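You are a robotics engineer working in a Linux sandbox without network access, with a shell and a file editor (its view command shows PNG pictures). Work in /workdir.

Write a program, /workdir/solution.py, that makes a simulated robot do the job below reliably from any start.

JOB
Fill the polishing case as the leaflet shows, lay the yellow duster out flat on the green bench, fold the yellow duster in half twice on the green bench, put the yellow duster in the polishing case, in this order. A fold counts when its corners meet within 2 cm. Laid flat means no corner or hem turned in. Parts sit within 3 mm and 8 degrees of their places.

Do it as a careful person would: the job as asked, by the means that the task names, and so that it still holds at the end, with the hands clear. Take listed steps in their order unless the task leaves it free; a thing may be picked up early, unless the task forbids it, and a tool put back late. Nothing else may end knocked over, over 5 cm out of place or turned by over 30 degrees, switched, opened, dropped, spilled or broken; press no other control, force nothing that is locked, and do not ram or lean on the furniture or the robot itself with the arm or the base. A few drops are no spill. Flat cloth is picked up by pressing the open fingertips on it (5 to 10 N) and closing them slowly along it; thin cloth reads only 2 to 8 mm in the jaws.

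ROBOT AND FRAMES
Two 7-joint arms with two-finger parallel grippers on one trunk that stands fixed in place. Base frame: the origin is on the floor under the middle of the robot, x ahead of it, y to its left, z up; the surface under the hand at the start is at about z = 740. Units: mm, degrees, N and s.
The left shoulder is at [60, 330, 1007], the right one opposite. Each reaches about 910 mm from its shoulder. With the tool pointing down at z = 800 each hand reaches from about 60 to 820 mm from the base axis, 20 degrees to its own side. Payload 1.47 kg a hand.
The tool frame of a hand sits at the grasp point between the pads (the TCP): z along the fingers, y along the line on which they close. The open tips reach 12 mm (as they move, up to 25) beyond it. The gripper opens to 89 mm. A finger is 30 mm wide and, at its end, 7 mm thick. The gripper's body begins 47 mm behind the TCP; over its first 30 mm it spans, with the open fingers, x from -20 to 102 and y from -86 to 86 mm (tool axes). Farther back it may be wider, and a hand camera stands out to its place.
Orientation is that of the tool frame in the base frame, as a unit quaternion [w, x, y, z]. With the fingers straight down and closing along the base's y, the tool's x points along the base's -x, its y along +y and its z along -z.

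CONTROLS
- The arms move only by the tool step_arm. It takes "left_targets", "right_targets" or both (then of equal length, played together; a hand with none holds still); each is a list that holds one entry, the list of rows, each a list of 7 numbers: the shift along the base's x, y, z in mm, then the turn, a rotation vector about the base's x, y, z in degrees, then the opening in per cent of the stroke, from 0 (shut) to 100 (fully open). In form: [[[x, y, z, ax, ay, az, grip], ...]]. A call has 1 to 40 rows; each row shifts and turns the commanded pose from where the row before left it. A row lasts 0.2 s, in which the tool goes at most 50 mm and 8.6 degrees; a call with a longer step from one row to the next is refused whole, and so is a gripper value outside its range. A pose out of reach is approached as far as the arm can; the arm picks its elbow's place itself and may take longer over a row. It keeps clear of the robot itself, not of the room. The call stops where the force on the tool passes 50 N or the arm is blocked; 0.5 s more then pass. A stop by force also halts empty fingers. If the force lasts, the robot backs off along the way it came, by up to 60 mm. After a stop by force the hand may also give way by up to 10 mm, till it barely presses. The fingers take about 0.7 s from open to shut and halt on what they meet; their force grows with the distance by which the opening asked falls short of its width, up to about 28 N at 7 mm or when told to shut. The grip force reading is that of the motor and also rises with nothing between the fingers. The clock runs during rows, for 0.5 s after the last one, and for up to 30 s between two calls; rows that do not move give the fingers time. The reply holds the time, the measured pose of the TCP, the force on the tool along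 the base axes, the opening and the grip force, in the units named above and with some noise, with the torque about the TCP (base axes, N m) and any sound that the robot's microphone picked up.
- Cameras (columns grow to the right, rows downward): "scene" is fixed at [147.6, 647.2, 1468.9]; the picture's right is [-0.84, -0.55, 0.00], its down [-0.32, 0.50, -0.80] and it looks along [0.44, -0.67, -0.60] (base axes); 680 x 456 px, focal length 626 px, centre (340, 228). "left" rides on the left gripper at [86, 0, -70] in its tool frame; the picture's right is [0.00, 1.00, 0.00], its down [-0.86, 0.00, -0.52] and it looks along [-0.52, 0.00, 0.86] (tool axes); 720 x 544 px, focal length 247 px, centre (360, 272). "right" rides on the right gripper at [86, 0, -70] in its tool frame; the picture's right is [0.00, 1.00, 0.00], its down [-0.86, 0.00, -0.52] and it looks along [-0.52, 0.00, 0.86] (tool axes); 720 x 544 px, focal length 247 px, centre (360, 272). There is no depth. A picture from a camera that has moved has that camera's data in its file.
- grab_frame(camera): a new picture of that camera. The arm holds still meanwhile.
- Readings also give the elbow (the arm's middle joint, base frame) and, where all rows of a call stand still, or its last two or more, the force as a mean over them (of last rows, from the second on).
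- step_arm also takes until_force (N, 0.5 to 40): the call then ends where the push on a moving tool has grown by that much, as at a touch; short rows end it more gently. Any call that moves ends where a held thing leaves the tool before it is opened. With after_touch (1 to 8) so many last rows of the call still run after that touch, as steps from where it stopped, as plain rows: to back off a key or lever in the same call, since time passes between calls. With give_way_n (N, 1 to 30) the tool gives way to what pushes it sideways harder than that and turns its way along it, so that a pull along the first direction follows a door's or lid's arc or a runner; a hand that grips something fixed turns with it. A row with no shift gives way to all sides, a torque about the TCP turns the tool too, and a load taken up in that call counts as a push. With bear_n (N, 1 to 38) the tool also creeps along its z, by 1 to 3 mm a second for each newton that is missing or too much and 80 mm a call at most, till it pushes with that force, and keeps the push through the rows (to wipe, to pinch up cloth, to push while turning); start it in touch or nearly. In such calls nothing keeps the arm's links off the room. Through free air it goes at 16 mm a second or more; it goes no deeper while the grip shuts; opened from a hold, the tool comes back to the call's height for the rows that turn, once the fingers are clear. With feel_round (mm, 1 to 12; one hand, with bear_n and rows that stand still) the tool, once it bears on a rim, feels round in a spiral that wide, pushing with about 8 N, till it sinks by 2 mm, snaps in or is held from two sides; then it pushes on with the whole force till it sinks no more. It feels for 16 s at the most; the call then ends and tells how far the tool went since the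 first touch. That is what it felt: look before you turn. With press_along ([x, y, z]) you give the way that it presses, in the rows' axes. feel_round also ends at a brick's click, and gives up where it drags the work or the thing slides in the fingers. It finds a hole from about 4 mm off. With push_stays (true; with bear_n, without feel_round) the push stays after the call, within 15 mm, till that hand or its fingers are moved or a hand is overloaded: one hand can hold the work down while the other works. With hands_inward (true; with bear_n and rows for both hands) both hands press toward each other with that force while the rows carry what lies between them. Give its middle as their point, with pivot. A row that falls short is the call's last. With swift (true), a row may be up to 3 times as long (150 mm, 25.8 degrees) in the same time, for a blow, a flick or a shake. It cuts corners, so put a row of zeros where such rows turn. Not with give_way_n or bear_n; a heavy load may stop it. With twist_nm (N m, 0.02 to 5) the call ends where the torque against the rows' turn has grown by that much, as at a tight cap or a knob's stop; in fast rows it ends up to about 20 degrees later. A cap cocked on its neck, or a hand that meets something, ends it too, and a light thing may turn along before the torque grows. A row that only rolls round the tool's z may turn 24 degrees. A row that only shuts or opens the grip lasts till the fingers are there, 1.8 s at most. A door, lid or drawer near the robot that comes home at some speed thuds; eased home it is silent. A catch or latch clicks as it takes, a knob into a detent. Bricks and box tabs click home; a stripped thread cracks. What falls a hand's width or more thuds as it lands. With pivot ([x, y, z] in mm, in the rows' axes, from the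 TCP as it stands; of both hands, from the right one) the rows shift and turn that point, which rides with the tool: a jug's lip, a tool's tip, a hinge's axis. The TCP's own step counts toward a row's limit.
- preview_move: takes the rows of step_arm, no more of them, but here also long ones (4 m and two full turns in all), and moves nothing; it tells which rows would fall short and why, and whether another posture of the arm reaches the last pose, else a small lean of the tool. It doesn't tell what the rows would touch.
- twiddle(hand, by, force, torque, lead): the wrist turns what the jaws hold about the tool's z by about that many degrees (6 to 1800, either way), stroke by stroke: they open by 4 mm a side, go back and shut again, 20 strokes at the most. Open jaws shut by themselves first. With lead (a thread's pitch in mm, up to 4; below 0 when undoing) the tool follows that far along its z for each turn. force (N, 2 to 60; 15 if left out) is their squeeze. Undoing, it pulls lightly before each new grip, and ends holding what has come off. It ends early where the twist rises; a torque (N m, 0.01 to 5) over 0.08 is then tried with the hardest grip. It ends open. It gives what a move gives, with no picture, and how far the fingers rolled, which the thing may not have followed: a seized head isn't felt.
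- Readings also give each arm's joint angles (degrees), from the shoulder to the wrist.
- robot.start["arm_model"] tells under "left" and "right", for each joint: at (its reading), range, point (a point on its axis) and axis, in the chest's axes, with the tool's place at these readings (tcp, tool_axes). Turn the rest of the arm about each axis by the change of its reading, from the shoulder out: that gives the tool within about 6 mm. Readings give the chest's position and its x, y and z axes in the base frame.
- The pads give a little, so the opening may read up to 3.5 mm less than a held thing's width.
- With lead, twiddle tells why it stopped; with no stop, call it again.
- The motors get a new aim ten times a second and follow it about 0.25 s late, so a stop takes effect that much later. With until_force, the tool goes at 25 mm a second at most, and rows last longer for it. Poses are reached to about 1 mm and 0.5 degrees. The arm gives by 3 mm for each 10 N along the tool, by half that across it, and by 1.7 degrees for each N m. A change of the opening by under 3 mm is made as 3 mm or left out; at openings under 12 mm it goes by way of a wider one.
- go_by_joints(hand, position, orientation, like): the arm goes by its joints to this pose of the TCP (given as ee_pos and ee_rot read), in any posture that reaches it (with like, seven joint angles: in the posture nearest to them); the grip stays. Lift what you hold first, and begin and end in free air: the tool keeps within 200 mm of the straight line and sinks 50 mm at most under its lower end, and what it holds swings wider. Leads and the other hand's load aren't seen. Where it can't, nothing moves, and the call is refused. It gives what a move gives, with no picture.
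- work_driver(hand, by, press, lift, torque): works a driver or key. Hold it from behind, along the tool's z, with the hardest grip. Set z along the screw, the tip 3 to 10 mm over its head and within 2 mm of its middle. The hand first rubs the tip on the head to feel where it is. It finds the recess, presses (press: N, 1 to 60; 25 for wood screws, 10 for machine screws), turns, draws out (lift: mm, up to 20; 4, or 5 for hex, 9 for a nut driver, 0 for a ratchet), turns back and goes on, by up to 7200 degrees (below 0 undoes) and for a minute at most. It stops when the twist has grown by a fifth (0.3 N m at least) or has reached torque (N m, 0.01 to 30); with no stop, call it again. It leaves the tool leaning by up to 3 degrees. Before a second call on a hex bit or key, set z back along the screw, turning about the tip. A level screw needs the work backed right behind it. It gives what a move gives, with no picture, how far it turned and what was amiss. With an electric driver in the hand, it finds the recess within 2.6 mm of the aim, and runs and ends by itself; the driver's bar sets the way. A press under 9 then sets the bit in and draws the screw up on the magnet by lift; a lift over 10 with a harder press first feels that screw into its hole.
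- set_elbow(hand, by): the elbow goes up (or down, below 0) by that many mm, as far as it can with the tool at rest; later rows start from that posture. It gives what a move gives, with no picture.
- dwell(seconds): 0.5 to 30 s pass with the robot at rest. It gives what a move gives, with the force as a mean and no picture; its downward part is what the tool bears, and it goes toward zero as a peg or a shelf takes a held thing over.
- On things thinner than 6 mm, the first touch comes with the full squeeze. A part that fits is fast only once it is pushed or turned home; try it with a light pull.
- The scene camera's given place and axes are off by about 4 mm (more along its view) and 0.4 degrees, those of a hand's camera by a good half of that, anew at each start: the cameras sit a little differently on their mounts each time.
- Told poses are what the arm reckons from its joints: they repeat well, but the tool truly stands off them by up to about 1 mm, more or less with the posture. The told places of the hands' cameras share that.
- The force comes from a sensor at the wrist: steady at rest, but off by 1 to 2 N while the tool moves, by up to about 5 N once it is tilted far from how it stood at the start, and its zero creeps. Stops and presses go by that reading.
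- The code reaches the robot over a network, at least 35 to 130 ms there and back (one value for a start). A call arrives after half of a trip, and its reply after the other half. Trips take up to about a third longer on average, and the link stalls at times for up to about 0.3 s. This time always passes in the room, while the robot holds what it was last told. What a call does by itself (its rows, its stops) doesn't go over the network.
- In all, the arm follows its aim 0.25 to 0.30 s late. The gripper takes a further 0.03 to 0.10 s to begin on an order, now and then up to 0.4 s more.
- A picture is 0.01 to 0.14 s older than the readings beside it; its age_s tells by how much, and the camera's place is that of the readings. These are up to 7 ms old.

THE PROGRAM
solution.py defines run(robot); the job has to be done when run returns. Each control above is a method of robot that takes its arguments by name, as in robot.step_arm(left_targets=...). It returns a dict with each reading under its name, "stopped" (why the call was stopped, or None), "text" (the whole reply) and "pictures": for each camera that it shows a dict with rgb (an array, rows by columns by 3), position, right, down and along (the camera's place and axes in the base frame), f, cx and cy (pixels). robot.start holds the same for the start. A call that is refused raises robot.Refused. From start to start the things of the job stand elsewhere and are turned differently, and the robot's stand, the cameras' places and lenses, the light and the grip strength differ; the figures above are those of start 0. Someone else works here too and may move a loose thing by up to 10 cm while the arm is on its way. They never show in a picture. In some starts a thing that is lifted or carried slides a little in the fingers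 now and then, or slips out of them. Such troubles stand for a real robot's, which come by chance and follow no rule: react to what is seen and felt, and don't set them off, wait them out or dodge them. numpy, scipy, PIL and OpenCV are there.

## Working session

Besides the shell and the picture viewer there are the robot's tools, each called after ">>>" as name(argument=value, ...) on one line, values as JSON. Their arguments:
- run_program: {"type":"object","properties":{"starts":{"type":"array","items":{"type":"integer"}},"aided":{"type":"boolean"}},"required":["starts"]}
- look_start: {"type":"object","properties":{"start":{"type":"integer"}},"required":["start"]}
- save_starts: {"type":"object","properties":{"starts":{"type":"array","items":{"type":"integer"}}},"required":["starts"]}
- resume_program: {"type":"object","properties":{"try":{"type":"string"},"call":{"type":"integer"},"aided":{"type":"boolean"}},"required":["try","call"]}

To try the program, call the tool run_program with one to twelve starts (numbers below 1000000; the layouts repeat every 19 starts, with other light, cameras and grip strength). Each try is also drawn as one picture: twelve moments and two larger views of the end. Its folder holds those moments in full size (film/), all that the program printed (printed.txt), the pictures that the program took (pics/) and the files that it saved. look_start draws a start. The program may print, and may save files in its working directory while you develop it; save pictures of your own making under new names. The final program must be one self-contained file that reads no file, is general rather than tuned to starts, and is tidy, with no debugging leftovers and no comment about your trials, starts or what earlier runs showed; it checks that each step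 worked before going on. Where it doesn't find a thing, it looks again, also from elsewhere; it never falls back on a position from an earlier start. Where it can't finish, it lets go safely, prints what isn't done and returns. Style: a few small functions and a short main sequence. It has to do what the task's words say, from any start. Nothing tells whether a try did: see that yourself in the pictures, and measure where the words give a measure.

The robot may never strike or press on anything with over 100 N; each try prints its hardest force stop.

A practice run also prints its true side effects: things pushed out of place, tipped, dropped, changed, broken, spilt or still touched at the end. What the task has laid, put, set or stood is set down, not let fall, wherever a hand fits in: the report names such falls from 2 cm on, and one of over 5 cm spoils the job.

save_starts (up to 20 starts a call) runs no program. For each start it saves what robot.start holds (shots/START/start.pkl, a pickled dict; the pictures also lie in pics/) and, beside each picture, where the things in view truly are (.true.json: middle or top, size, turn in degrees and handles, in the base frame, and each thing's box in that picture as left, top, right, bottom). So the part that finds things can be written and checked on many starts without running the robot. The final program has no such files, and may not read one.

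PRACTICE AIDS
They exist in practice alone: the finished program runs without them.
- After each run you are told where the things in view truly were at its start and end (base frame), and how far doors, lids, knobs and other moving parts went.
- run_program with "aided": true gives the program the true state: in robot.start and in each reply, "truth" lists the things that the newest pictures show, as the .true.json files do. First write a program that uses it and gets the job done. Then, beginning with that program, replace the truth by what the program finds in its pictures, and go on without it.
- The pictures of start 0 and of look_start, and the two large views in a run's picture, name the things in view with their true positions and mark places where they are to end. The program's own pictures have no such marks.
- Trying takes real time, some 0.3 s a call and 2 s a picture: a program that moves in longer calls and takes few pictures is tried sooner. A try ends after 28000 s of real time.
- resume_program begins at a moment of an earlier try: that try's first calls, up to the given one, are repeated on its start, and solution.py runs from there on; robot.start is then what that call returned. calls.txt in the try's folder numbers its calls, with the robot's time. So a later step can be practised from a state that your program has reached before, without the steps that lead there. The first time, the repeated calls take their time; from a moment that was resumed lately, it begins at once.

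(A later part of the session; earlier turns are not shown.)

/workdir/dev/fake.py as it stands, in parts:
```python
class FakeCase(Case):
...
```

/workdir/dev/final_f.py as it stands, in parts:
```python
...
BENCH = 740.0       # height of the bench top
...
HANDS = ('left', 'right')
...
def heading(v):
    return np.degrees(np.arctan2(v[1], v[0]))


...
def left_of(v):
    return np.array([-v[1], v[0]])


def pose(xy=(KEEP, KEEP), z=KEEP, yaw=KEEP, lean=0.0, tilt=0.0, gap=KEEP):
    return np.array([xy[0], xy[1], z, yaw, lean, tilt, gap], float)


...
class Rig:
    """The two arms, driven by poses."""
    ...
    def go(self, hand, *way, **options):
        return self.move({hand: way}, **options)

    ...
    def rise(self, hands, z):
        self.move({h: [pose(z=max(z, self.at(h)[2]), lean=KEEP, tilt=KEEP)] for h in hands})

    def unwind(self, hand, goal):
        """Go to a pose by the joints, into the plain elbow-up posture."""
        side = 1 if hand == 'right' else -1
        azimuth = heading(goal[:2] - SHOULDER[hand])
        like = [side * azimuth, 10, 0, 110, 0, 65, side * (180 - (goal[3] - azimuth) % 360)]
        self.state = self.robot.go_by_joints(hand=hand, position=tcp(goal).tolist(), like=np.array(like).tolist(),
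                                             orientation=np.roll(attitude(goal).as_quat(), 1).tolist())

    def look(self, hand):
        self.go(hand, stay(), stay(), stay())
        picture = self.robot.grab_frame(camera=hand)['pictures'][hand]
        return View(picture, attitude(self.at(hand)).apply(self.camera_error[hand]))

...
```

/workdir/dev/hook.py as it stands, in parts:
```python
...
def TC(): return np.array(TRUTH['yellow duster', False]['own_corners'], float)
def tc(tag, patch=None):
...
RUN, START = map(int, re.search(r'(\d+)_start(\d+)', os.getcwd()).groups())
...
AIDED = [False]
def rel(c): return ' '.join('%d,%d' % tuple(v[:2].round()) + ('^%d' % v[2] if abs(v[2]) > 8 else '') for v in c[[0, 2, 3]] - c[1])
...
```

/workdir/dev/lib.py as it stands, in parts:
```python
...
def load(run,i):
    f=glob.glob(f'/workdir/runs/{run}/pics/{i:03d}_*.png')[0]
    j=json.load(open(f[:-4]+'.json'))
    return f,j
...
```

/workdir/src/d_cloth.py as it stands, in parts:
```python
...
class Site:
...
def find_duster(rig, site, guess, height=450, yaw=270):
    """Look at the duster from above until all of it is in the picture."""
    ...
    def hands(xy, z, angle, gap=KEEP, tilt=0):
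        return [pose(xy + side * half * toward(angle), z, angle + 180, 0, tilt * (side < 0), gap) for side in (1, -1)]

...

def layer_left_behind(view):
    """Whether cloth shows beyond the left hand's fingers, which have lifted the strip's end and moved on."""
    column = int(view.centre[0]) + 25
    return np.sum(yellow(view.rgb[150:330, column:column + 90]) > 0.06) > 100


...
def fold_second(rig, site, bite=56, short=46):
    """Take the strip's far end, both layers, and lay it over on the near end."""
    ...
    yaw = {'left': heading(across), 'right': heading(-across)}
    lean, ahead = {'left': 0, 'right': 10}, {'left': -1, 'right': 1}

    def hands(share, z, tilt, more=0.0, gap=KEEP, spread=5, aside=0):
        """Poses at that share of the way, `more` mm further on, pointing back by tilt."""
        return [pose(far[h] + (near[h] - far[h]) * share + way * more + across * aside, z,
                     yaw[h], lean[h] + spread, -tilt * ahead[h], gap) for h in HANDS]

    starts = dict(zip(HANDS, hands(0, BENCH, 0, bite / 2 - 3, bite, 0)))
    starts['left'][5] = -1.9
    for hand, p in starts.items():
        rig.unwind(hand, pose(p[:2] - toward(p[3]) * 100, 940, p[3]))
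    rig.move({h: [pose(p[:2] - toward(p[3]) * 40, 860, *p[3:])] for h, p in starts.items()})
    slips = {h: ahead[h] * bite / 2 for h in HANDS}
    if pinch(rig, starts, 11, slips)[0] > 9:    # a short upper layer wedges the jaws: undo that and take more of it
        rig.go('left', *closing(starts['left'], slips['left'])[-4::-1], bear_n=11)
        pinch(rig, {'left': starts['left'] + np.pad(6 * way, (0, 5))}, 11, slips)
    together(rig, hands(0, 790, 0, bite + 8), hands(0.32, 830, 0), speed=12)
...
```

View /workdir/dev/a.png

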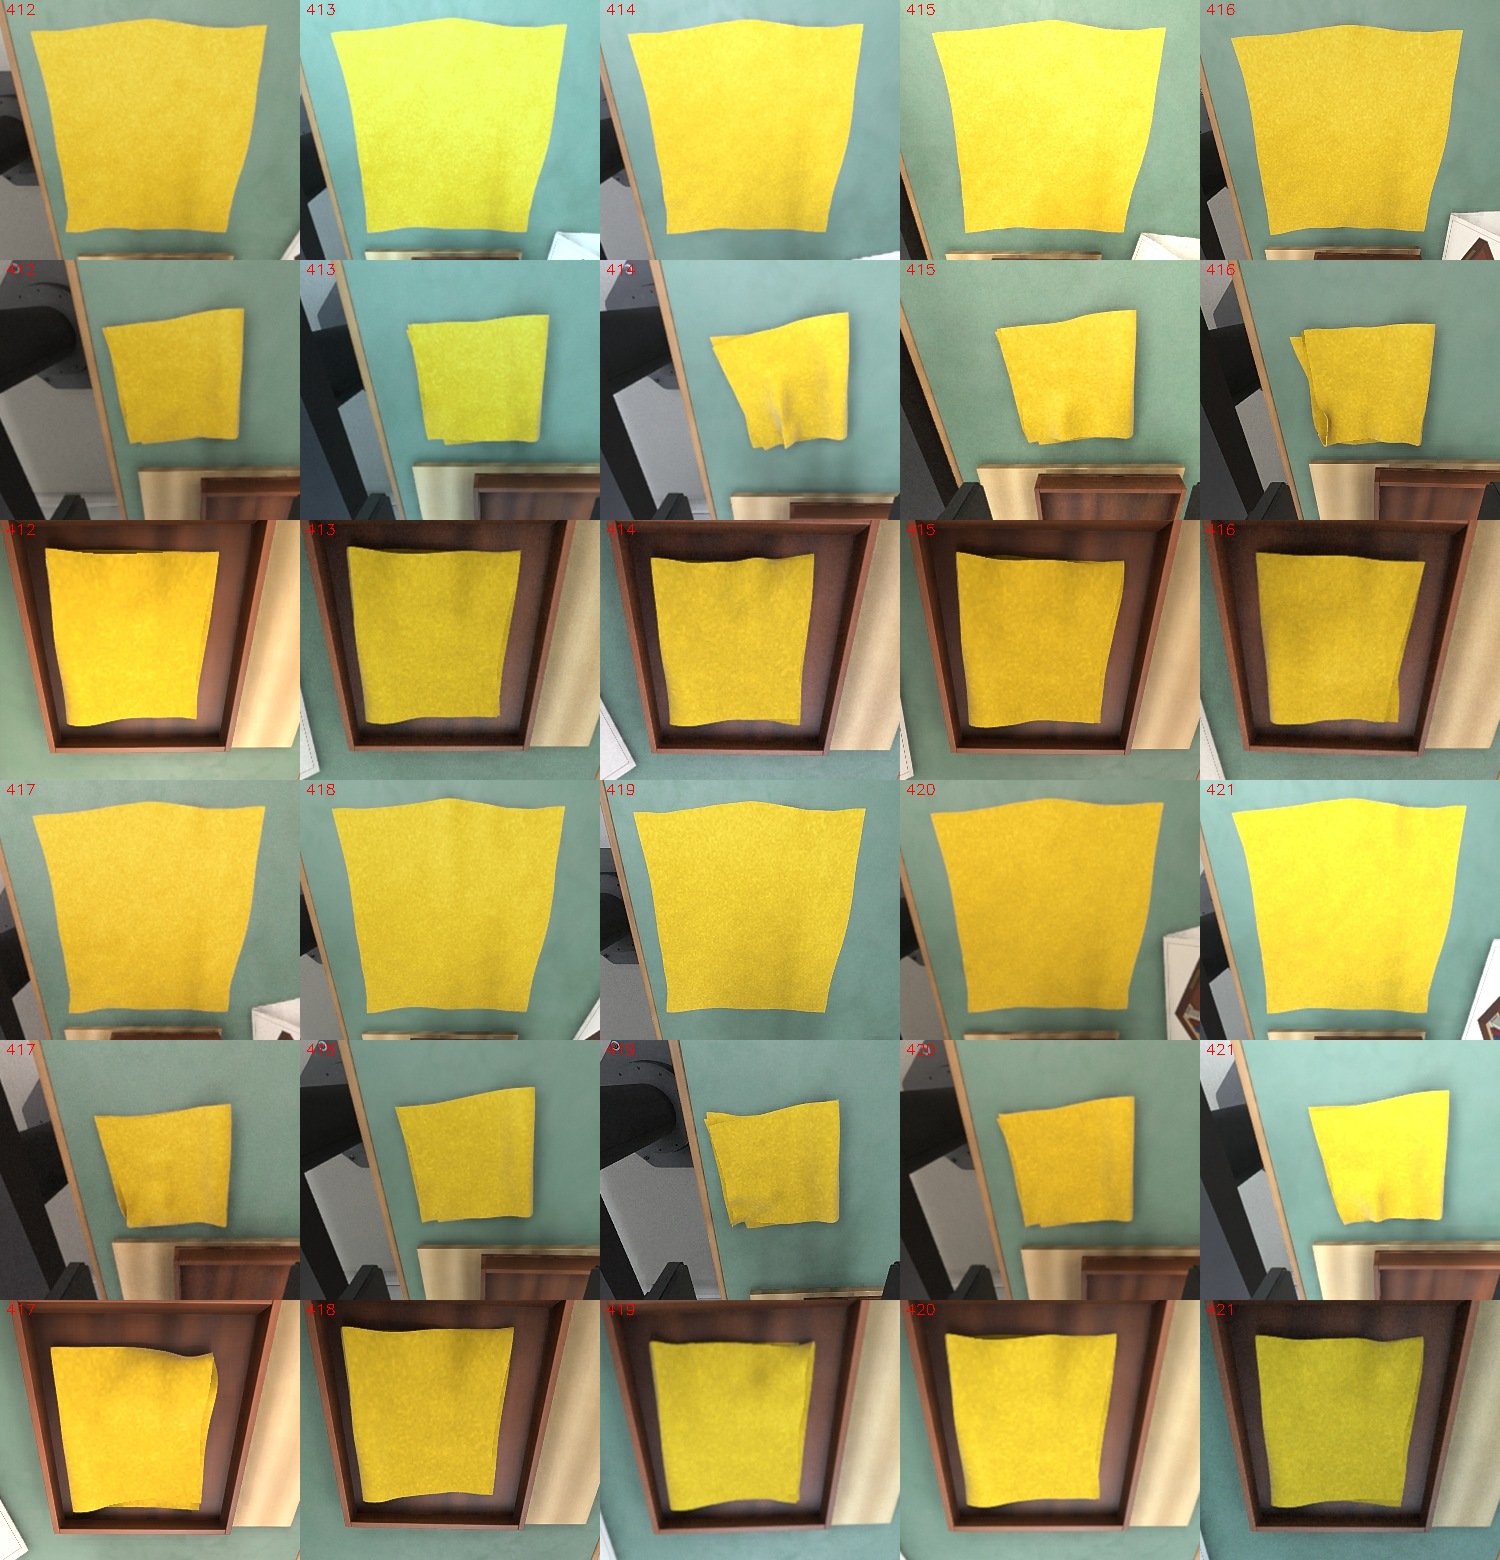

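```bash
cd /workdir; python3 - <<'E'
import cv2,glob,json,numpy as np
def pics(s):
    d=sorted(glob.glob(f'runs/2*_start{s}'))[-1]
    fs=sorted(f for f in glob.glob(d+'/pics/*.png') if '/000_' not in f)
    J=[json.load(open(f.replace('.png','.json'))) for f in fs]
    i=[i for i,(f,j) in enumerate(zip(fs,J)) if 'right' in f and j['position'][2]<880 and j['along'][1]>0.6 and abs(j['right'][2])>0.2][-1]
    a=cv2.imread(fs[i])[190:390,250:500].copy(); cv2.putText(a,str(s),(5,14),0,0.5,(0,0,255),1)
    k=[m for m in range(i,len(fs)) if 'left' in fs[m] and abs(J[m]['position'][2]-1040)<4][0]
    b=cv2.resize(cv2.imread(fs[k])[200:300,250:375],(250,200),interpolation=cv2.INTER_CUBIC)
    return np.vstack([a,b])
a=[416,417,405,406,398,402,419]; b=[412,413,414,415,418,420,421]
cv2.imwrite('dev/a.png',np.vstack([np.hstack([pics(s) for s in x]) for x in (a,b)]))
E
```

```text
(no output)
```

View /workdir/dev/a.png

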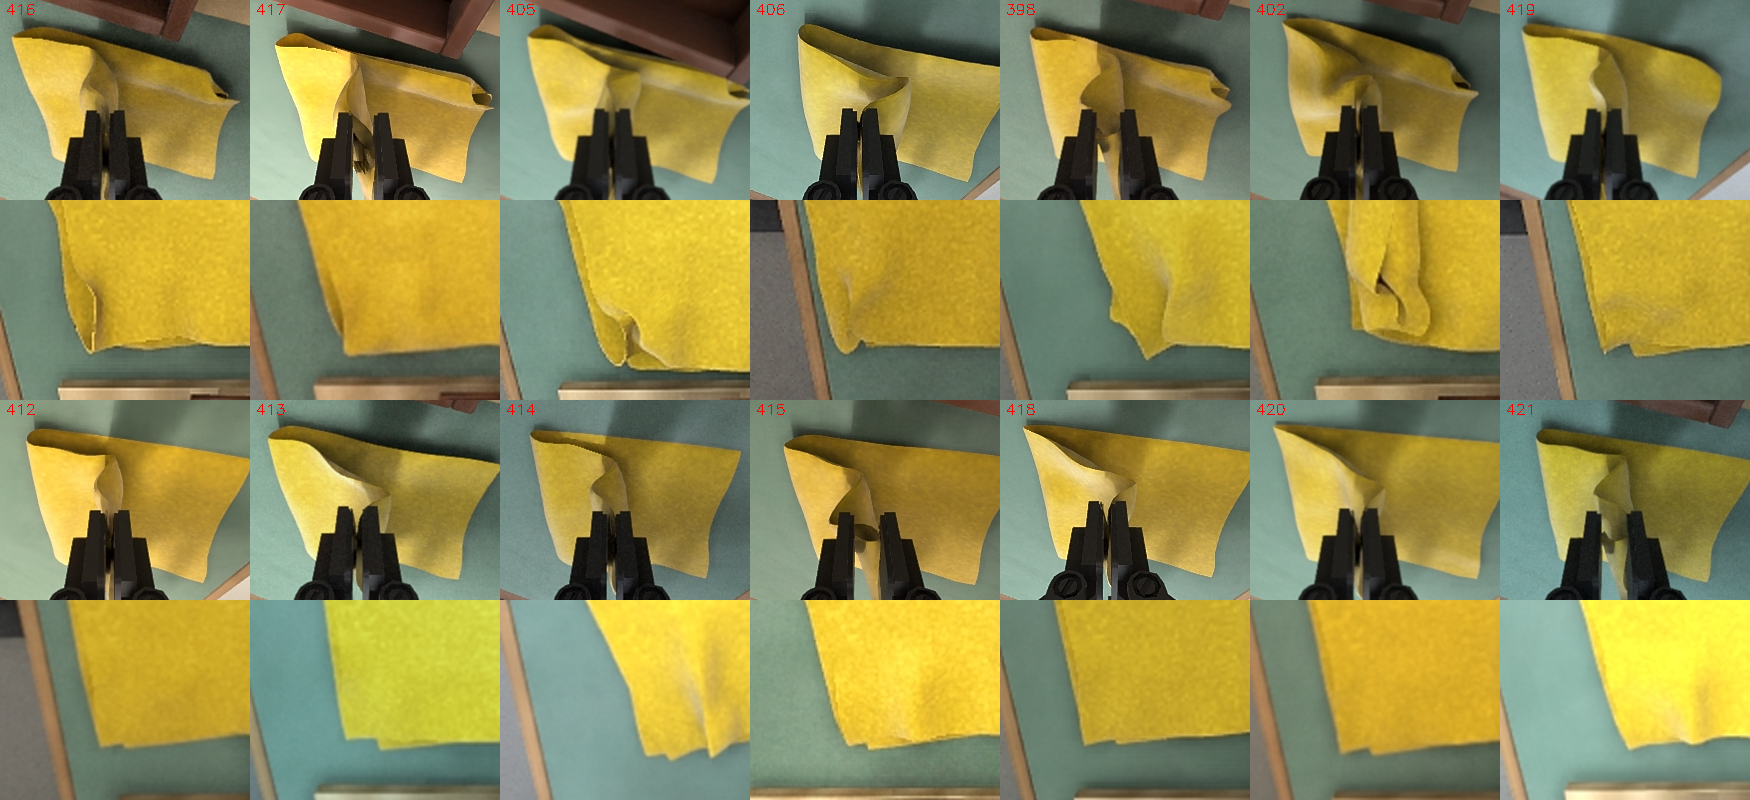

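```bash
cd /workdir; ls dev/*.sh; for f in dev/*.sh; do echo "== $f"; cat $f; done | head -60; ls -t dev/*.py src/* | head -20 | tr '\n' ' '; sed -n 60,190p src/a_core.py; python3 - <<'E'
import glob,json
for s in ('217_start417','217_start416','216_start402','216_start405'):
    d='runs/'+s
    fs=sorted(f for f in glob.glob(d+'/pics/*.png') if '/000_' not in f)
    J=[json.load(open(f.replace('.png','.json'))) for f in fs]
    calls=[l.split() for l in open(d+'/calls.txt') if 'grab_frame' in l]
    print(s,len(fs),len(calls),[(c[0],j['position']) for c,j in zip(calls[-11:],J[-11:]) if abs(j['position'][2]-1040)<4])
E
```

```text
dev/b.sh
dev/crop.sh
dev/last.sh
dev/p.sh
dev/t.sh
dev/two.sh
dev/u.sh
== dev/b.sh
#!/bin/bash
cd /workdir; cat src/a_core.py src/b_see.py src/c_case.py src/d_cloth.py src/e_main.py dev/hook.py dev/wrap.py dev/fake.py $@ > solution.py; python3 -m py_compile solution.py && ls -d runs/* | tail -1
== dev/crop.sh
#!/bin/bash
# usage: crop.sh cols scale 'sedrange' x0 x1 y0 y1 [run]
cd /workdir; d=${8:-$(ls -d runs/* | tail -1)}
python3 - $1 $2 $4 $5 $6 $7 $(ls $d/pics/*.png | grep -v 000_ | sed -n "$3") <<'PY'
import sys,cv2,numpy as np
cols=int(sys.argv[1]); sc=float(sys.argv[2]); x0,x1,y0,y1=map(int,sys.argv[3:7]); ims=[]
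for f in sys.argv[7:]:
    im=cv2.resize(cv2.imread(f)[y0:y1,x0:x1],None,fx=sc,fy=sc,interpolation=cv2.INTER_CUBIC if sc>=1 else cv2.INTER_AREA)
    cv2.putText(im,f.split('/')[1][:3]+'/'+f.split('/')[-1][:-4],(5,15),0,0.5,(0,0,255),1); ims.append(im)
while len(ims)%cols: ims.append(np.zeros_like(ims[0]))
cv2.imwrite('dev/a.png',np.vstack([np.hstack(ims[i:i+cols]) for i in range(0,len(ims),cols)]))
PY
== dev/last.sh
#!/bin/bash
# usage: last.sh cols scale [sed range]
d=$(ls -d runs/* | tail -1); echo $d
python3 dev/mont.py dev/a.png $1 $2 $(ls $d/pics/*.png | grep -v 000_ | sed -n "${3:-1,\$}p")
== dev/p.sh
#!/bin/bash
cd /workdir; echo "P.update($2)" > dev/x_P.py; dev/b.sh $1 dev/x_P.py
== dev/t.sh
#!/bin/bash
# tidy build
cd /workdir; cat src/a_core.py src/b_see.py src/c_case.py src/d_cloth.py src/e_main.py | sed -E '/^\s*(note|probe|delta)\(/d; s/(except .*) as e:/\1:/' > solution.py; python3 -m py_compile solution.py && ls -d runs/* | tail -1
== dev/two.sh
#!/bin/bash
# two.sh sel cols scale runs...
sel=$1; cols=$2; sc=$3; shift 3; i=0
for r in $@; do python3 dev/lp.py $r "$sel" $cols $sc "(0,400,110,610)"; cp dev/a.png /tmp/two_$i.png; i=$((i+1)); done
python3 -c "
import cv2,numpy as np
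cv2.imwrite('dev/a.png',np.vstack([cv2.imread('/tmp/two_%d.png'%k) for k in range($i)]))"
== dev/u.sh
#!/bin/bash
cd /workdir; python3 - "$1" <<'F'
import sys
open('dev/x_u_.py','w').write(open('dev/x_u.py').read().replace('VARIANT', sys.argv[1].replace('\\n','\n    ')))
F
dev/b.sh dev/x_u_.py
dev/final_f.py src/d_cloth.py dev/e63.py dev/final_e.py dev/e62.py dev/e61.py dev/e60.py dev/e59.py dev/e58.py dev/final_d.py dev/e57.py dev/e56.py dev/e55.py dev/e54.py dev/e53.py dev/e52.py dev/e51.py dev/e50.py dev/e49.py dev/final_c.py 
def place(points, p):
    """Points given in a pose's own axes (z down, y along the closing line), in the base frame."""
    return p[:3] + attitude(p).apply(np.array(points, float))


def offset(p, shift=(0, 0, 0), spin=0.0, gap=KEEP):
    """The pose shifted along its own axes and spun round its own z."""
    return pose_of(place(shift, p), attitude(p) * Rotation.from_euler('z', spin, degrees=True), gap)


def carried(p, before, after):
    """Where p gets to when it is fixed to something that goes from one pose to another."""
    turn = attitude(after) * attitude(before).inv()
    return pose_of(after[:3] + turn.apply(p[:3] - before[:3]), turn * attitude(p))


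def tcp(p):
    return place([0, 0, -TIP], p)


def wrist_yaw(hand, xy, yaw):
    """The same yaw, counted so that the wrist never rolls through its end stop."""
    stop = heading(xy - SHOULDER[hand])
    return stop + (yaw - stop) % 360


# ---------------------------------------------------------------- robot

class View:
    """A hand camera's picture with its geometry. The gripper's white body, at its foot, sets the colours right."""

    def __init__(self, picture, error=(0, 0, 0)):
        rgb = np.asarray(picture['rgb'], np.float32)
        body = rgb[-30:-2, 130:-130].reshape(-1, 3)
        white = np.median(body[body.max(1) <= max(244, np.percentile(body.max(1), 5))], axis=0)     # unclipped pixels
        self.rgb = rgb * (white[1] / white)
        self.axes = np.array([picture[k] for k in ('right', 'down', 'along')], float)
        self.origin = np.array(picture['position'], float) - error
        self.focal, self.centre = picture['f'], np.array([picture['cx'], picture['cy']]) - 0.5

    def pixels(self, points):
        local = (np.asarray(points, float) - self.origin) @ self.axes.T
        return local[..., :2] / np.maximum(local[..., 2:], 1) * self.focal + self.centre

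    def sample(self, image, points, outside=0):
        """The image's values at a grid of points in space."""
        where = self.pixels(points).astype(np.float32)
        return cv2.remap(image, where[..., 0], where[..., 1], cv2.INTER_LINEAR, borderValue=[outside] * 3)


def grid(low, high, z, step=1.0):
    xs, ys = (np.arange(a, b, step) for a, b in zip(low, high))
    return np.stack(np.meshgrid(xs, ys, [z], indexing='ij'), -1)[:, :, 0]


class Rig:
    """The two arms, driven by poses."""

    def __init__(self, robot):
        self.robot, self.state = robot, robot.start
        self.asked = {h: self.gap(h) for h in HANDS}
        self.camera_error = {h: np.zeros(3) for h in HANDS}      # in the tool's axes

    def gap(self, hand):
        return self.state[hand + '_finger_gap']

    def at(self, hand):
        turn = Rotation.from_quat(np.roll(self.state[hand + '_ee_rot'], -1))
        p = pose_of(self.state[hand + '_ee_pos'] + turn.apply([0, 0, TIP]), turn, self.asked[hand])
        p[3] = wrist_yaw(hand, p[:2], p[3])
        return p

    def path(self, ways, speed):
        """For each hand the poses, row by row, through its waypoints; the hands keep in step."""
        path = {h: [self.at(h)] for h in ways}
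        for goals in zip(*ways.values()):
            legs = {}
            for hand, goal in zip(ways, goals):
                start = path[hand][-1]
                goal = np.where(np.isnan(goal), start, goal)
                goal[3] = wrist_yaw(hand, goal[:2], goal[3])
                legs[hand] = start, goal
            count = int(max(max(np.linalg.norm(b[:3] - a[:3]) / speed, np.linalg.norm(b[3:6] - a[3:6]) / 7.5)
                            for a, b in legs.values())) + 1
            for hand, (a, b) in legs.items():
                path[hand] += [np.append(a[:6] + (b - a)[:6] * (k + 1) / count, b[6]) for k in range(count)]
        return path

    def play(self, path, **options):
        rows = {h: [[*(tcp(b) - tcp(a)), *(attitude(b) * attitude(a).inv()).as_rotvec(degrees=True),
                     np.clip(100 * b[6] / OPEN, 0, 100)] for a, b in zip(p, p[1:])] for h, p in path.items()}
        for first in range(0, max(map(len, rows.values())), 40):
            part = {h + '_targets': [np.array(r[first:first + 40]).tolist()] for h, r in rows.items()}
            self.state = self.robot.step_arm(**part, **options)
            if self.state['stopped']:
                break
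        self.asked.update({h: p[-1][6] for h, p in path.items()})
        return self.state['stopped']

    def move(self, ways, speed=40.0, **options):
        """Move the hands through their waypoints, at most `speed` mm a row. Returns why it stopped.

        A slow move goes on once more after a stop by a force that does not last.
        """
        path = self.path(ways, speed)
        stopped = self.play(path, **options)
        if stopped and 'force' in stopped and speed <= 30 and not options:
            done = np.argmin(sum(np.linalg.norm((p[:-1] - self.at(h))[:, :6], axis=1) for h, p in path.items()))
            stopped = self.play(self.path({h: p[done + 1:] for h, p in path.items()}, speed))
        missed = [h for h, p in path.items() if np.linalg.norm(self.at(h)[:3] - p[-1][:3]) > 25]
        if missed and not options:
            raise Trouble(f'the {missed[0]} hand did not get there: {stopped or "out of reach"}')
        return stopped

    def go(self, hand, *way, **options):
        return self.move({hand: way}, **options)

    def press(self, hands, force):
        self.move({h: [stay()] * 3 for h in hands}, bear_n=force)

    def rise(self, hands, z):
        self.move({h: [pose(z=max(z, self.at(h)[2]), lean=KEEP, tilt=KEEP)] for h in hands})

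    def unwind(self, hand, goal):
        """Go to a pose by the joints, into the plain elbow-up posture."""
        side = 1 if hand == 'right' else -1
        azimuth = heading(goal[:2] - SHOULDER[hand])
        like = [side * azimuth, 10, 0, 110, 0, 65, side * (180 - (goal[3] - azimuth) % 360)]
        self.state = self.robot.go_by_joints(hand=hand, position=tcp(goal).tolist(), like=np.array(like).tolist(),
                                             orientation=np.roll(attitude(goal).as_quat(), 1).tolist())
217_start417 54 54 [('258', [473.7, 207.5, 1042.3]), ('298', [404.2, 206.9, 1041.5]), ('305', [328.5, 583.7, 1041.5])]
217_start416 59 59 [('310', [475.8, 157.1, 1042.6]), ('358', [405.4, 158.3, 1042.2]), ('365', [333.4, 536.8, 1040.9])]
216_start402 51 51 [('231', [475.8, 156.6, 1041.6]), ('271', [405.6, 156.3, 1041.4]), ('278', [329.8, 531.6, 1040.7])]
216_start405 57 57 [('274', [475.9, 160.2, 1041.5]), ('281', [477.0, 159.8, 1041.4]), ('325', [406.2, 158.8, 1041.6]), ('332', [331.3, 536.8, 1042.3])]
```

```bash
cd /workdir; cat dev/hook.py dev/fake.py | head -70; cat dev/wrap.py | head -40; grep -n "def calibrate" -A8 src/a_core.py; grep -n "def look_down" -A10 src/a_core.py;  grep -n "^def park" -A10 src/a_core.py; grep -n "^def pose" -A4 src/a_core.py; cat dev/e55.py | head -12
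```

```text
import os, re
TRUTH = {}
NAMES = {'blue': 'blue compound bar', 'red': 'red compound bar', 'white': 'white compound bar', 'wheel': 'hard buffing wheel'}
def fmt(a):
    if isinstance(a, np.ndarray): return str([round(float(v), 1) for v in a.ravel() if not np.isnan(v)])
    if isinstance(a, tuple): return ' '.join(map(fmt, a))
    if isinstance(a, (float, np.floating)): return '%.2f' % a
    return str(a)
QUIET = ()
def note(*a):
    line = ' '.join(map(fmt, a))
    open('notes.txt', 'a').write(line + '\n')
    if a[0] in LOUD: print(line)
LOUD = ('TROUBLE',)
class Spy:
    def __init__(s, r): s.r = r
    def __getattr__(s, k): return getattr(s.r, k)
    n = 0
    def step_arm(s, **kw):
        rep = s.r.step_arm(**kw)
        import inspect as I
        names = [f.function for f in I.stack(0)[2:7] if f.function not in ('move', 'go', 'play', 'together', 'press', 'rise')]
        open('joints.txt', 'a').write('%.0f %s %s\n' % (rep['time_s'], names[0], ' | '.join('%s g%.1f f%.1f %s' % (np.round(rep[h + '_ee_pos']).astype(int).tolist(), rep[h + '_finger_gap'], rep[h + '_force'][2], np.round(rep[h + '_joint angles']).astype(int).tolist()) for h in HANDS).replace(',', '') + ' ' + str(rep['stopped'] or '')))
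        return rep
    def grab_frame(s, **kw):
        rep = s.r.grab_frame(**kw)
        for t in rep.get('truth', []): TRUTH[t['name'], 'top' in t] = t
        return rep
def truth(name):
    t = TRUTH.get((NAMES[name], False))
    return np.full(3, np.nan) if t is None else np.array([*t['centre'][:2], t['foot_top_z'][1]])
def TC(): return np.array(TRUTH['yellow duster', False]['own_corners'], float)
def tc(tag, patch=None):
    if ('yellow duster', False) not in TRUTH: return
    c = TC(); sp = max(np.linalg.norm(a - b) for a in c for b in c)
    log(tag)
    if tag in ('flat', 'F1'): return
    if tag == 'flat': s = 'seen-true %s area %.2f' % ((corners_of(patch) - c[:, :2]).round().astype(int).tolist(), len(patch) / 9e4)
    elif tag.startswith('fold1'):
        e = unit((c[2] + c[3] - c[0] - c[1])[:2]); f = lambda v: (round(v[:2] @ e), round(v[:2] @ left_of(e)))
        s = 'B-T %s %s %.0f' % (f(c[1] - c[0]), f(c[2] - c[3]), np.linalg.norm(c[3] - c[0]))
    else: s = '[%.0f] %s' % (sp, rel(c))
    print(tag, s, end='; ')
RUN, START = map(int, re.search(r'(\d+)_start(\d+)', os.getcwd()).groups())
def report(rig, e):
    note('TROUBLE', e); print('TROUBLE', e, [rig.at(h).round().astype(int).tolist() for h in HANDS], [l[60:] for l in rig.state['text'].split('\n') if 'reach' in l])
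P = dict()
AIDED = [False]
def rel(c): return ' '.join('%d,%d' % tuple(v[:2].round()) + ('^%d' % v[2] if abs(v[2]) > 8 else '') for v in c[[0, 2, 3]] - c[1])
import json
def log(tag, *more):
    open('probes.txt', 'a').write(json.dumps([tag, TC().tolist(), *[np.asarray(m).round(1).tolist() for m in more]]) + '\n')
def probe(rig, tag, *more):
    if not AIDED[0] or tag in ('pinch',): return
    rig.robot.grab_frame(camera='left'); log(tag, rig.at('left'), rig.at('right'), [rig.gap('left'), rig.gap('right')], *more)
LAST = [None]
def delta(rig, tag):
    if not AIDED[0]: return
    rig.robot.grab_frame(camera='right'); c = TC(); d = np.vstack([c[[0, 3, 2]] - c[1], c[1]])[:, :2]
    if tag: print(tag, '%.1f %.1f' % (rig.gap('left'), rig.gap('right')), '|'.join('%d,%d' % tuple(v) for v in (d - LAST[0]).round()), end='; ')
    LAST[0] = d
def joints(rig, tag):
    note('joints', tag, *[np.array(rig.state[h + '_joint angles']).round() for h in HANDS])
def held_error(rig, part, gripped):
    t = TRUTH.get((NAMES[part.name], False))
    return t and (np.array(t['centre']) - place((0, 0, part.size[2] / 2), carried(part.pose, gripped, rig.at('right'))), t['tilt'])
class FakeCase(Case):
    def __init__(s, x, y): s.pose = pose((x, y), RIM, 180); s.front = x - 229
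class FakeSite:
def wrap(name, after):
    f = globals()[name]
    def g(*a, **k):
        try: r = f(*a, **k)
        except Trouble as e:
            print('TROUBLE in', name, e); raise
        after(r, *a); return r
    globals()[name] = g


wrap('measure_flat', lambda r, *a: len(r) > 6e4 and tc('flat', r))
_cs = check_size
def check_size(patch, length, width):
    tc('F1' if length > width else 'F2'); _cs(patch, length, width)
_ci = check_in_case
def check_in_case(rig, case):
    try: _ci(rig, case)
    finally: tc('case')
203:    def calibrate(self, hand, yaw, seen, seen_opposite, height_error=0.0):
204-        """Learn the camera's offset from one point's place as seen at this yaw and at the opposite one."""
205-        error = np.append((seen - seen_opposite) / 2, height_error)
206-        self.camera_error[hand] += attitude(pose(yaw=yaw)).inv().apply(error)
207-
208-    def look_down(self, hand, xy, height, yaw):
209-        """A picture from that height over the bench, with xy in the part that the fingers leave free."""
210-        spot = xy + toward(yaw) * (86 - 0.22 * height)
211-        reach = spot - SHOULDER[hand]
208:    def look_down(self, hand, xy, height, yaw):
209-        """A picture from that height over the bench, with xy in the part that the fingers leave free."""
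210-        spot = xy + toward(yaw) * (86 - 0.22 * height)
211-        reach = spot - SHOULDER[hand]
212-        spot = SHOULDER[hand] + unit(reach) * min(np.linalg.norm(reach), 560)
213-        self.go(hand, pose(spot, BENCH + height - 70 - TIP, yaw, gap=OPEN))
214-        return self.look(hand)
215-
216-
217-REST = {'left': pose((420, 400), 1000, 270, gap=OPEN), 'right': pose((360, -520), 1000, 90, gap=OPEN)}
218-
220:def park(rig, hand):
221-    """Take the hand as near to its rest as the arm's posture allows, and from there into the plain posture."""
222-    rig.rise([hand], 900)
223-    rig.play(rig.path({hand: [REST[hand]]}, 40))
224-    rig.unwind(hand, REST[hand])
225-
226-
227-def shove(rig, hand, start, goal):
228-    """Press the fingertips on a thing and slide it from one pose to another."""
229-    rig.go(hand, pose(start, start[2] + 80, start[3], gap=start[6]), pose(start, start[2] + 3), stay(), stay())
230-    rig.go(hand, *[stay()] * 6, bear_n=5.5)
44:def pose(xy=(KEEP, KEEP), z=KEEP, yaw=KEEP, lean=0.0, tilt=0.0, gap=KEEP):
45-    return np.array([xy[0], xy[1], z, yaw, lean, tilt, gap], float)
46-
47-
48-def stay(gap=KEEP):
--
56:def pose_of(point, turn, gap=KEEP):
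57-    yaw, tilt, lean = (turn * Rotation.from_euler('y', 180, degrees=True)).as_euler('ZXY', degrees=True)
58-    return pose(point, point[2], yaw, -lean, tilt, gap)
59-
60-
import json,numpy as np,cv2,sys,glob,pickle,re
exec(open('dev/e53.py').read().split('G={')[0])
exec(''.join(open('src/%s.py'%n).read() for n in ('a_core','b_see','c_case','d_cloth')))
U={**A,**B,**C}
def V(f,err=(0,0,0)):
    j=json.load(open(f.replace('.png','.json'))); j['rgb']=cv2.imread(f)[...,::-1]
    ax=np.array([j[k] for k in ('right','down','along')]); 
    T=np.array([[0,1,0],[-0.856,0,-0.517],[-0.517,0,0.856]]); Rm=ax.T@T   # tool axes as columns
    v=View(j,Rm@np.array(err)); v.tip=np.array(j['position'])+Rm@np.array([-86,0,70+TIP]); v.Rm=Rm
    return v
def fing(v):
    u,w=v.pixels(v.tip).round().astype(int)
```

```bash
cd /workdir; cat dev/fake.py | tail -8; python3 - <<'E'
p='src/d_cloth.py'
s=open(p).read()
s=s.replace('''def layer_left_behind(view):''','''def pat_crease(rig, end, way):
    """Pat down the arch that the first pinch can leave standing along the crease, toward the strip's near end."""
    yaw = heading(-left_of(way))
    rig.unwind('right', pose(end, 940, yaw))
    delta(rig, end, yaw)
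    pats = [pose(end - way * back, BENCH + z, yaw, gap=0) for back in (70, 40, 12) for z in (25, 3, 3, 25)]
    rig.go('right', pose(end - way * 70, 800, yaw, gap=0), speed=30)
    rig.go('right', *pats, speed=10)
    delta(rig, end, yaw)
    rig.rise(['right'], 860)


def layer_left_behind(view):''')
s=s.replace('''    starts = dict(zip(HANDS, hands(0, BENCH, 0, bite / 2 - 3, bite, 0)))
''','''    pat_crease(rig, near['right'], way)
    starts = dict(zip(HANDS, hands(0, BENCH, 0, bite / 2 - 3, bite, 0)))
''')
open(p,'w').write(s)
E
cat > dev/x_pat.py <<'E'
def delta(rig, end, yaw):
    rig.go('right', pose(end + (-30, -10), 820, yaw + 40, gap=80)); rig.look('right'); print(rel(TC()), end=' | ')
def run(robot):
    AIDED[0] = True
    rig = Rig(robot)
    cx, cy, sy = {417: (484, -165, 50), 416: (484, -215, 50), 402: (484, -215, 50), 405: (484, -215, 50)}[START]
    case = FakeCase(cx, cy)
    class site: pass
    site.front = case.front; site.free_from = cy + 155
    site.corner = np.array([np.clip(case.front + 40, 285, 375), max(site.free_from + 30, -60)])
    site.strip = np.array([max(site.corner[0] + 160, 475), max(site.free_from + 65, -25) + 75])
    fold_second(rig, site)
    find_duster(rig, site, site.strip - (70, 0), 300); tc('F2')
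E
dev/b.sh dev/x_pat.py
```

```text
class FakeCase(Case):
    def __init__(s, x, y): s.pose = pose((x, y), RIM, 180); s.front = x - 229
class FakeSite:
    def __init__(s, case):
        s.front, s.free_from = case.front, case.pose[1] + 165
        x = np.clip(case.front + 40, 285, 375)
        s.corner = np.array([x, max(s.free_from + 30, -60)]); s.duster = s.corner + (330, 350); s.strip = np.array([max(x + 160, 475), max(s.free_from + 65, -25) + 75])
LAY = {0:(534,-265),2:(534,-265),8:(534,-265),10:(534,-265),1:(584,-365),3:(484,-215),6:(484,-215),14:(484,-215),17:(484,-215),4:(584,-215),5:(484,-165),18:(484,-165),7:(584,-315),9:(584,-265),13:(584,-265),11:(534,-315),15:(534,-315),12:(534,-165),16:(434,-265)}
runs/217_start421
```

>>> resume_program(try="217_start417", call=258, aided=true)

```text
start 417: the program crashed; ended at 476 s after 4 calls; force stops 0; side effects: none; picture: runs/218_start417/film.png
truly, at the start (base frame, mm): white compound bar middle [301.0, -63.0, 783.0], turned -104.0 degrees; red compound bar middle [336.0, -127.0, 783.0], turned 125.0 degrees; blue compound bar middle [324.0, -176.0, 783.0], turned -90.0 degrees; hard buffing wheel middle [276.0, -269.0, 758.0], turned -116.0 degrees; yellow duster middle [627.0, 425.0, 753.0], its own corners [[498.0, 382.0, 741.0], [710.0, 329.0, 741.0], [747.0, 481.0, 741.0], [553.0, 533.0, 741.0]], 40% lying open; green bench top [645.0, -92.0, 740.0], turned -90.0 degrees; polishing case top [484.0, -117.0, 758.0], turned -90.0 degrees; polishing case middle [484.0, -165.0, 779.0], turned -90.0 degrees; polishing board middle [442.0, -165.0, 746.0], turned -90.0 degrees
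truly, at the end (base frame, mm): white compound bar middle [409.0, -258.0, 805.0], turned -89.0 degrees; red compound bar middle [449.0, -258.0, 805.0], turned 90.0 degrees; blue compound bar middle [489.0, -258.0, 805.0], turned -90.0 degrees; hard buffing wheel middle [547.0, -258.0, 784.0], turned -79.0 degrees; yellow duster middle [475.0, 119.0, 742.0], its own corners [[307.0, 168.0, 741.0], [318.0, 166.0, 741.0], [613.0, 204.0, 741.0], [605.0, 212.0, 741.0]], 52% lying open; green bench top [645.0, -92.0, 740.0], turned -90.0 degrees; polishing case top [485.0, -113.0, 758.0], turned -90.0 degrees; polishing board middle [442.0, -165.0, 746.0], turned -90.0 degrees; polishing case middle [485.0, -160.0, 779.0], turned -90.0 degrees; polishing leaflet middle [790.0, -144.0, 873.0], turned -76.0 degrees
Traceback (most recent call last):
  File "solution.py", line 1108, in run
    fold_second(rig, site)
    ~~~~~~~~~~~^^^^^^^^^^^
  File "solution.py", line 821, in fold_second
    probe(rig, 'b0', corners, far['left'], near['left'], far['right'], near['right'])
    ~~~~~^^^^^^^^^^^^^^^^^^^^^^^^^^^^^^^^^^^^^^^^^^^^^^^^^^^^^^^^^^^^^^^^^^^^^^^^^^^^
  File "solution.py", line 1059, in probe
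    rig.robot.grab_frame(camera='left'); log(tag, rig.at('left'), rig.at('right'), [rig.gap('left'), rig.gap('right')], *more)
                                         ~~~^^^^^^^^^^^^^^^^^^^^^^^^^^^^^^^^^^^^^^^^^^^^^^^^^^^^^^^^^^^^^^^^^^^^^^^^^^^^^^^^^^
  File "solution.py", line 1056, in log
    open('probes.txt', 'a').write(json.dumps([tag, TC().tolist(), *[np.asarray(m).round(1).tolist() for m in more]]) + '\n')
                                                   ~~^^
  File "solution.py", line 1036, in TC
    def TC(): return np.array(TRUTH['yellow duster', False]['own_corners'], float)
                              ~~~~~^^^^^^^^^^^^^^^^^^^^^^^^
KeyError: ('yellow duster', False)
```

>>> resume_program(try="216_start402", call=231, aided=true)

```text
start 402: the program crashed; ended at 380 s after 4 calls; force stops 0; side effects: none; picture: runs/219_start402/film.png
truly, at the start (base frame, mm): white compound bar middle [306.0, -245.0, 783.0], turned 136.0 degrees; red compound bar middle [339.0, -62.0, 783.0], turned -1.0 degrees; blue compound bar middle [295.0, -202.0, 783.0], turned -176.0 degrees; hard buffing wheel middle [306.0, -356.0, 762.0], turned 93.0 degrees; yellow duster middle [582.0, 387.0, 753.0], its own corners [[479.0, 299.0, 741.0], [695.0, 329.0, 741.0], [672.0, 485.0, 741.0], [472.0, 459.0, 741.0]], 40% lying open; green bench top [645.0, -142.0, 740.0], turned -90.0 degrees; polishing case top [484.0, -168.0, 758.0], turned -90.0 degrees; polishing case middle [484.0, -215.0, 779.0], turned -90.0 degrees; polishing board middle [442.0, -215.0, 746.0], turned -90.0 degrees; polishing leaflet middle [766.0, -94.0, 873.0], turned -91.0 degrees
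truly, at the end (base frame, mm): white compound bar middle [408.0, -313.0, 805.0], turned 90.0 degrees; red compound bar middle [448.0, -312.0, 805.0], turned -90.0 degrees; blue compound bar middle [488.0, -313.0, 805.0], turned 90.0 degrees; hard buffing wheel middle [546.0, -312.0, 784.0], turned 105.0 degrees; yellow duster middle [476.0, 65.0, 742.0], its own corners [[306.0, 114.0, 741.0], [322.0, 117.0, 741.0], [621.0, 148.0, 741.0], [606.0, 153.0, 741.0]], 53% lying open; green bench top [645.0, -142.0, 740.0], turned -90.0 degrees; polishing case top [484.0, -167.0, 758.0], turned -90.0 degrees; polishing board middle [442.0, -215.0, 746.0], turned -90.0 degrees; polishing case middle [484.0, -215.0, 779.0], turned -90.0 degrees; polishing leaflet middle [766.0, -94.0, 873.0], turned -91.0 degrees
Traceback (most recent call last):
  File "solution.py", line 1108, in run
    fold_second(rig, site)
    ~~~~~~~~~~~^^^^^^^^^^^
  File "solution.py", line 821, in fold_second
    probe(rig, 'b0', corners, far['left'], near['left'], far['right'], near['right'])
    ~~~~~^^^^^^^^^^^^^^^^^^^^^^^^^^^^^^^^^^^^^^^^^^^^^^^^^^^^^^^^^^^^^^^^^^^^^^^^^^^^
  File "solution.py", line 1059, in probe
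    rig.robot.grab_frame(camera='left'); log(tag, rig.at('left'), rig.at('right'), [rig.gap('left'), rig.gap('right')], *more)
                                         ~~~^^^^^^^^^^^^^^^^^^^^^^^^^^^^^^^^^^^^^^^^^^^^^^^^^^^^^^^^^^^^^^^^^^^^^^^^^^^^^^^^^^
  File "solution.py", line 1056, in log
    open('probes.txt', 'a').write(json.dumps([tag, TC().tolist(), *[np.asarray(m).round(1).tolist() for m in more]]) + '\n')
                                                   ~~^^
  File "solution.py", line 1036, in TC
    def TC(): return np.array(TRUTH['yellow duster', False]['own_corners'], float)
                              ~~~~~^^^^^^^^^^^^^^^^^^^^^^^^
KeyError: ('yellow duster', False)
```

```bash
cd /workdir; python3 - <<'E'
import cv2,glob,numpy as np
rows=[]
for d in sorted(glob.glob('runs/*'))[-2:]:
    fs=sorted(f for f in glob.glob(d+'/pics/*.png') if '/000_' not in f)
    r=[f for f in fs if 'right' in f]; print(d,len(fs),[f[-13:] for f in r])
    ims=[cv2.resize(cv2.imread(f)[60:360,160:560],(440,330)) for f in r[-3:]+fs[-1:]]
    rows.append(np.hstack(ims))
cv2.imwrite('dev/a.png',np.vstack(rows))
E
```

```text
runs/218_start417 3 []
runs/219_start402 3 []
```

View /workdir/dev/a.png

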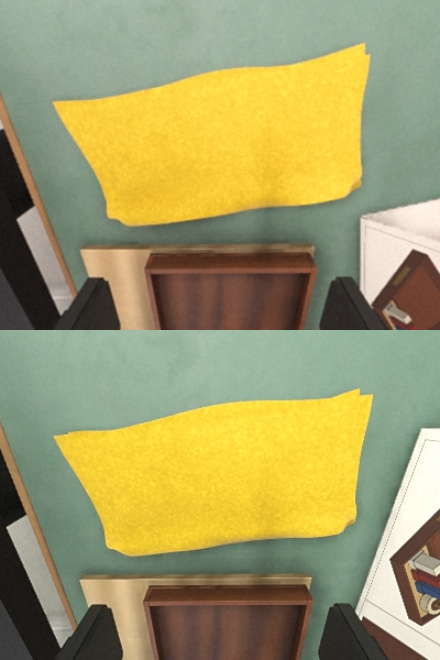

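```bash
cd /workdir; sed -i 's/rig = Rig(robot)/rig = Rig(Spy(robot))/' dev/x_pat.py; dev/b.sh dev/x_pat.py
```

```text
runs/219_start402
```

>>> resume_program(try="216_start402", call=231, aided=true)

```text
start 402: the program ran to its end; ended at 452 s after 52 calls; force stops 0; side effects: none; picture: runs/220_start402/film.png
truly, at the start (base frame, mm): white compound bar middle [306.0, -245.0, 783.0], turned 136.0 degrees; red compound bar middle [339.0, -62.0, 783.0], turned -1.0 degrees; blue compound bar middle [295.0, -202.0, 783.0], turned -176.0 degrees; hard buffing wheel middle [306.0, -356.0, 762.0], turned 93.0 degrees; yellow duster middle [582.0, 387.0, 753.0], its own corners [[479.0, 299.0, 741.0], [695.0, 329.0, 741.0], [672.0, 485.0, 741.0], [472.0, 459.0, 741.0]], 40% lying open; green bench top [645.0, -142.0, 740.0], turned -90.0 degrees; polishing case top [484.0, -168.0, 758.0], turned -90.0 degrees; polishing case middle [484.0, -215.0, 779.0], turned -90.0 degrees; polishing board middle [442.0, -215.0, 746.0], turned -90.0 degrees; polishing leaflet middle [766.0, -94.0, 873.0], turned -91.0 degrees
truly, at the end (base frame, mm): white compound bar middle [408.0, -313.0, 805.0], turned 90.0 degrees; red compound bar middle [448.0, -312.0, 805.0], turned -90.0 degrees; blue compound bar middle [488.0, -313.0, 805.0], turned 90.0 degrees; hard buffing wheel middle [546.0, -312.0, 784.0], turned 105.0 degrees; yellow duster middle [390.0, 48.0, 746.0], its own corners [[315.0, 118.0, 741.0], [332.0, 117.0, 741.0], [381.0, 110.0, 744.0], [313.0, 124.0, 746.0]], 27% lying open; green bench top [645.0, -142.0, 740.0], turned -90.0 degrees; polishing case top [484.0, -167.0, 758.0], turned -90.0 degrees; polishing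 board middle [442.0, -215.0, 746.0], turned -90.0 degrees; polishing case middle [484.0, -215.0, 779.0], turned -90.0 degrees; polishing leaflet middle [766.0, -94.0, 873.0], turned -91.0 degrees
-16,-3 299,31 284,36 | -15,-2 298,29 284,34 | F2 [69] -17,1 49,-7 -19,7;
```

```bash
cd /workdir; cat > dev/e64.py <<'E'
import cv2,glob,numpy as np,sys
rows=[]
for d in sorted(glob.glob('runs/*'))[-int(sys.argv[1]):]:
    fs=sorted(f for f in glob.glob(d+'/pics/*.png') if '/000_' not in f)
    r=[f for f in fs if 'right' in f]; print(d,len(fs),[f[-13:] for f in r])
    ims=[cv2.resize(cv2.imread(f)[60:360,160:560],(440,330)) for f in r[-3:]+fs[-1:]]
    rows.append(np.hstack(ims))
cv2.imwrite('dev/a.png',np.vstack(rows))
E
python3 dev/e64.py 1
```

```text
runs/220_start402 14 ['279_right.png', '284_right.png', '307_right.png']
```

View /workdir/dev/a.png

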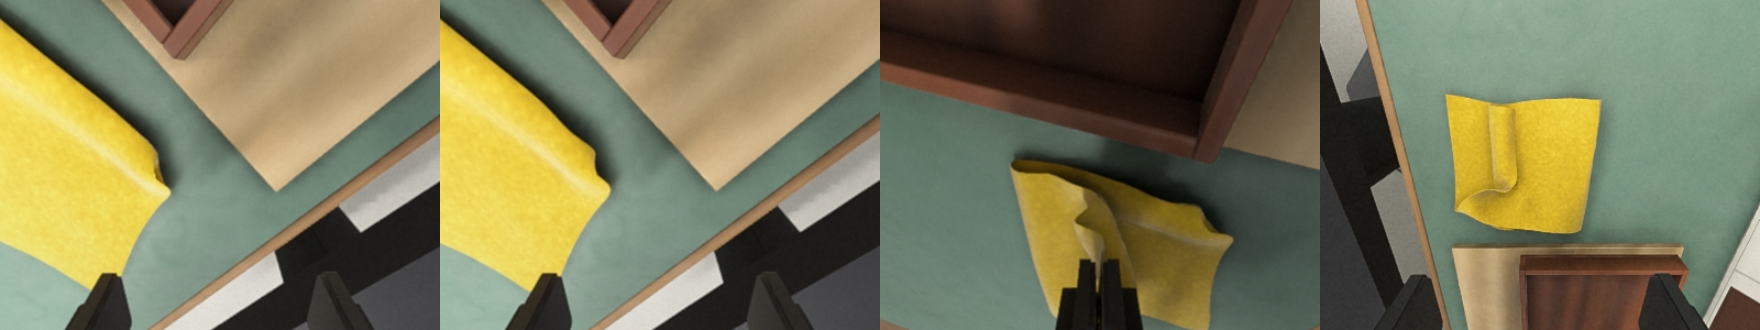

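```bash
cd /workdir; cp dev/src_f/*.py src/; dev/t.sh; cmp solution.py dev/final_f.py && cmp solution.py runs/217_start421/solution.py && echo same; grep -nE "note|probe|delta|open\(|truth" solution.py; wc -l solution.py
```

```text
runs/220_start402
same
960 solution.py
```

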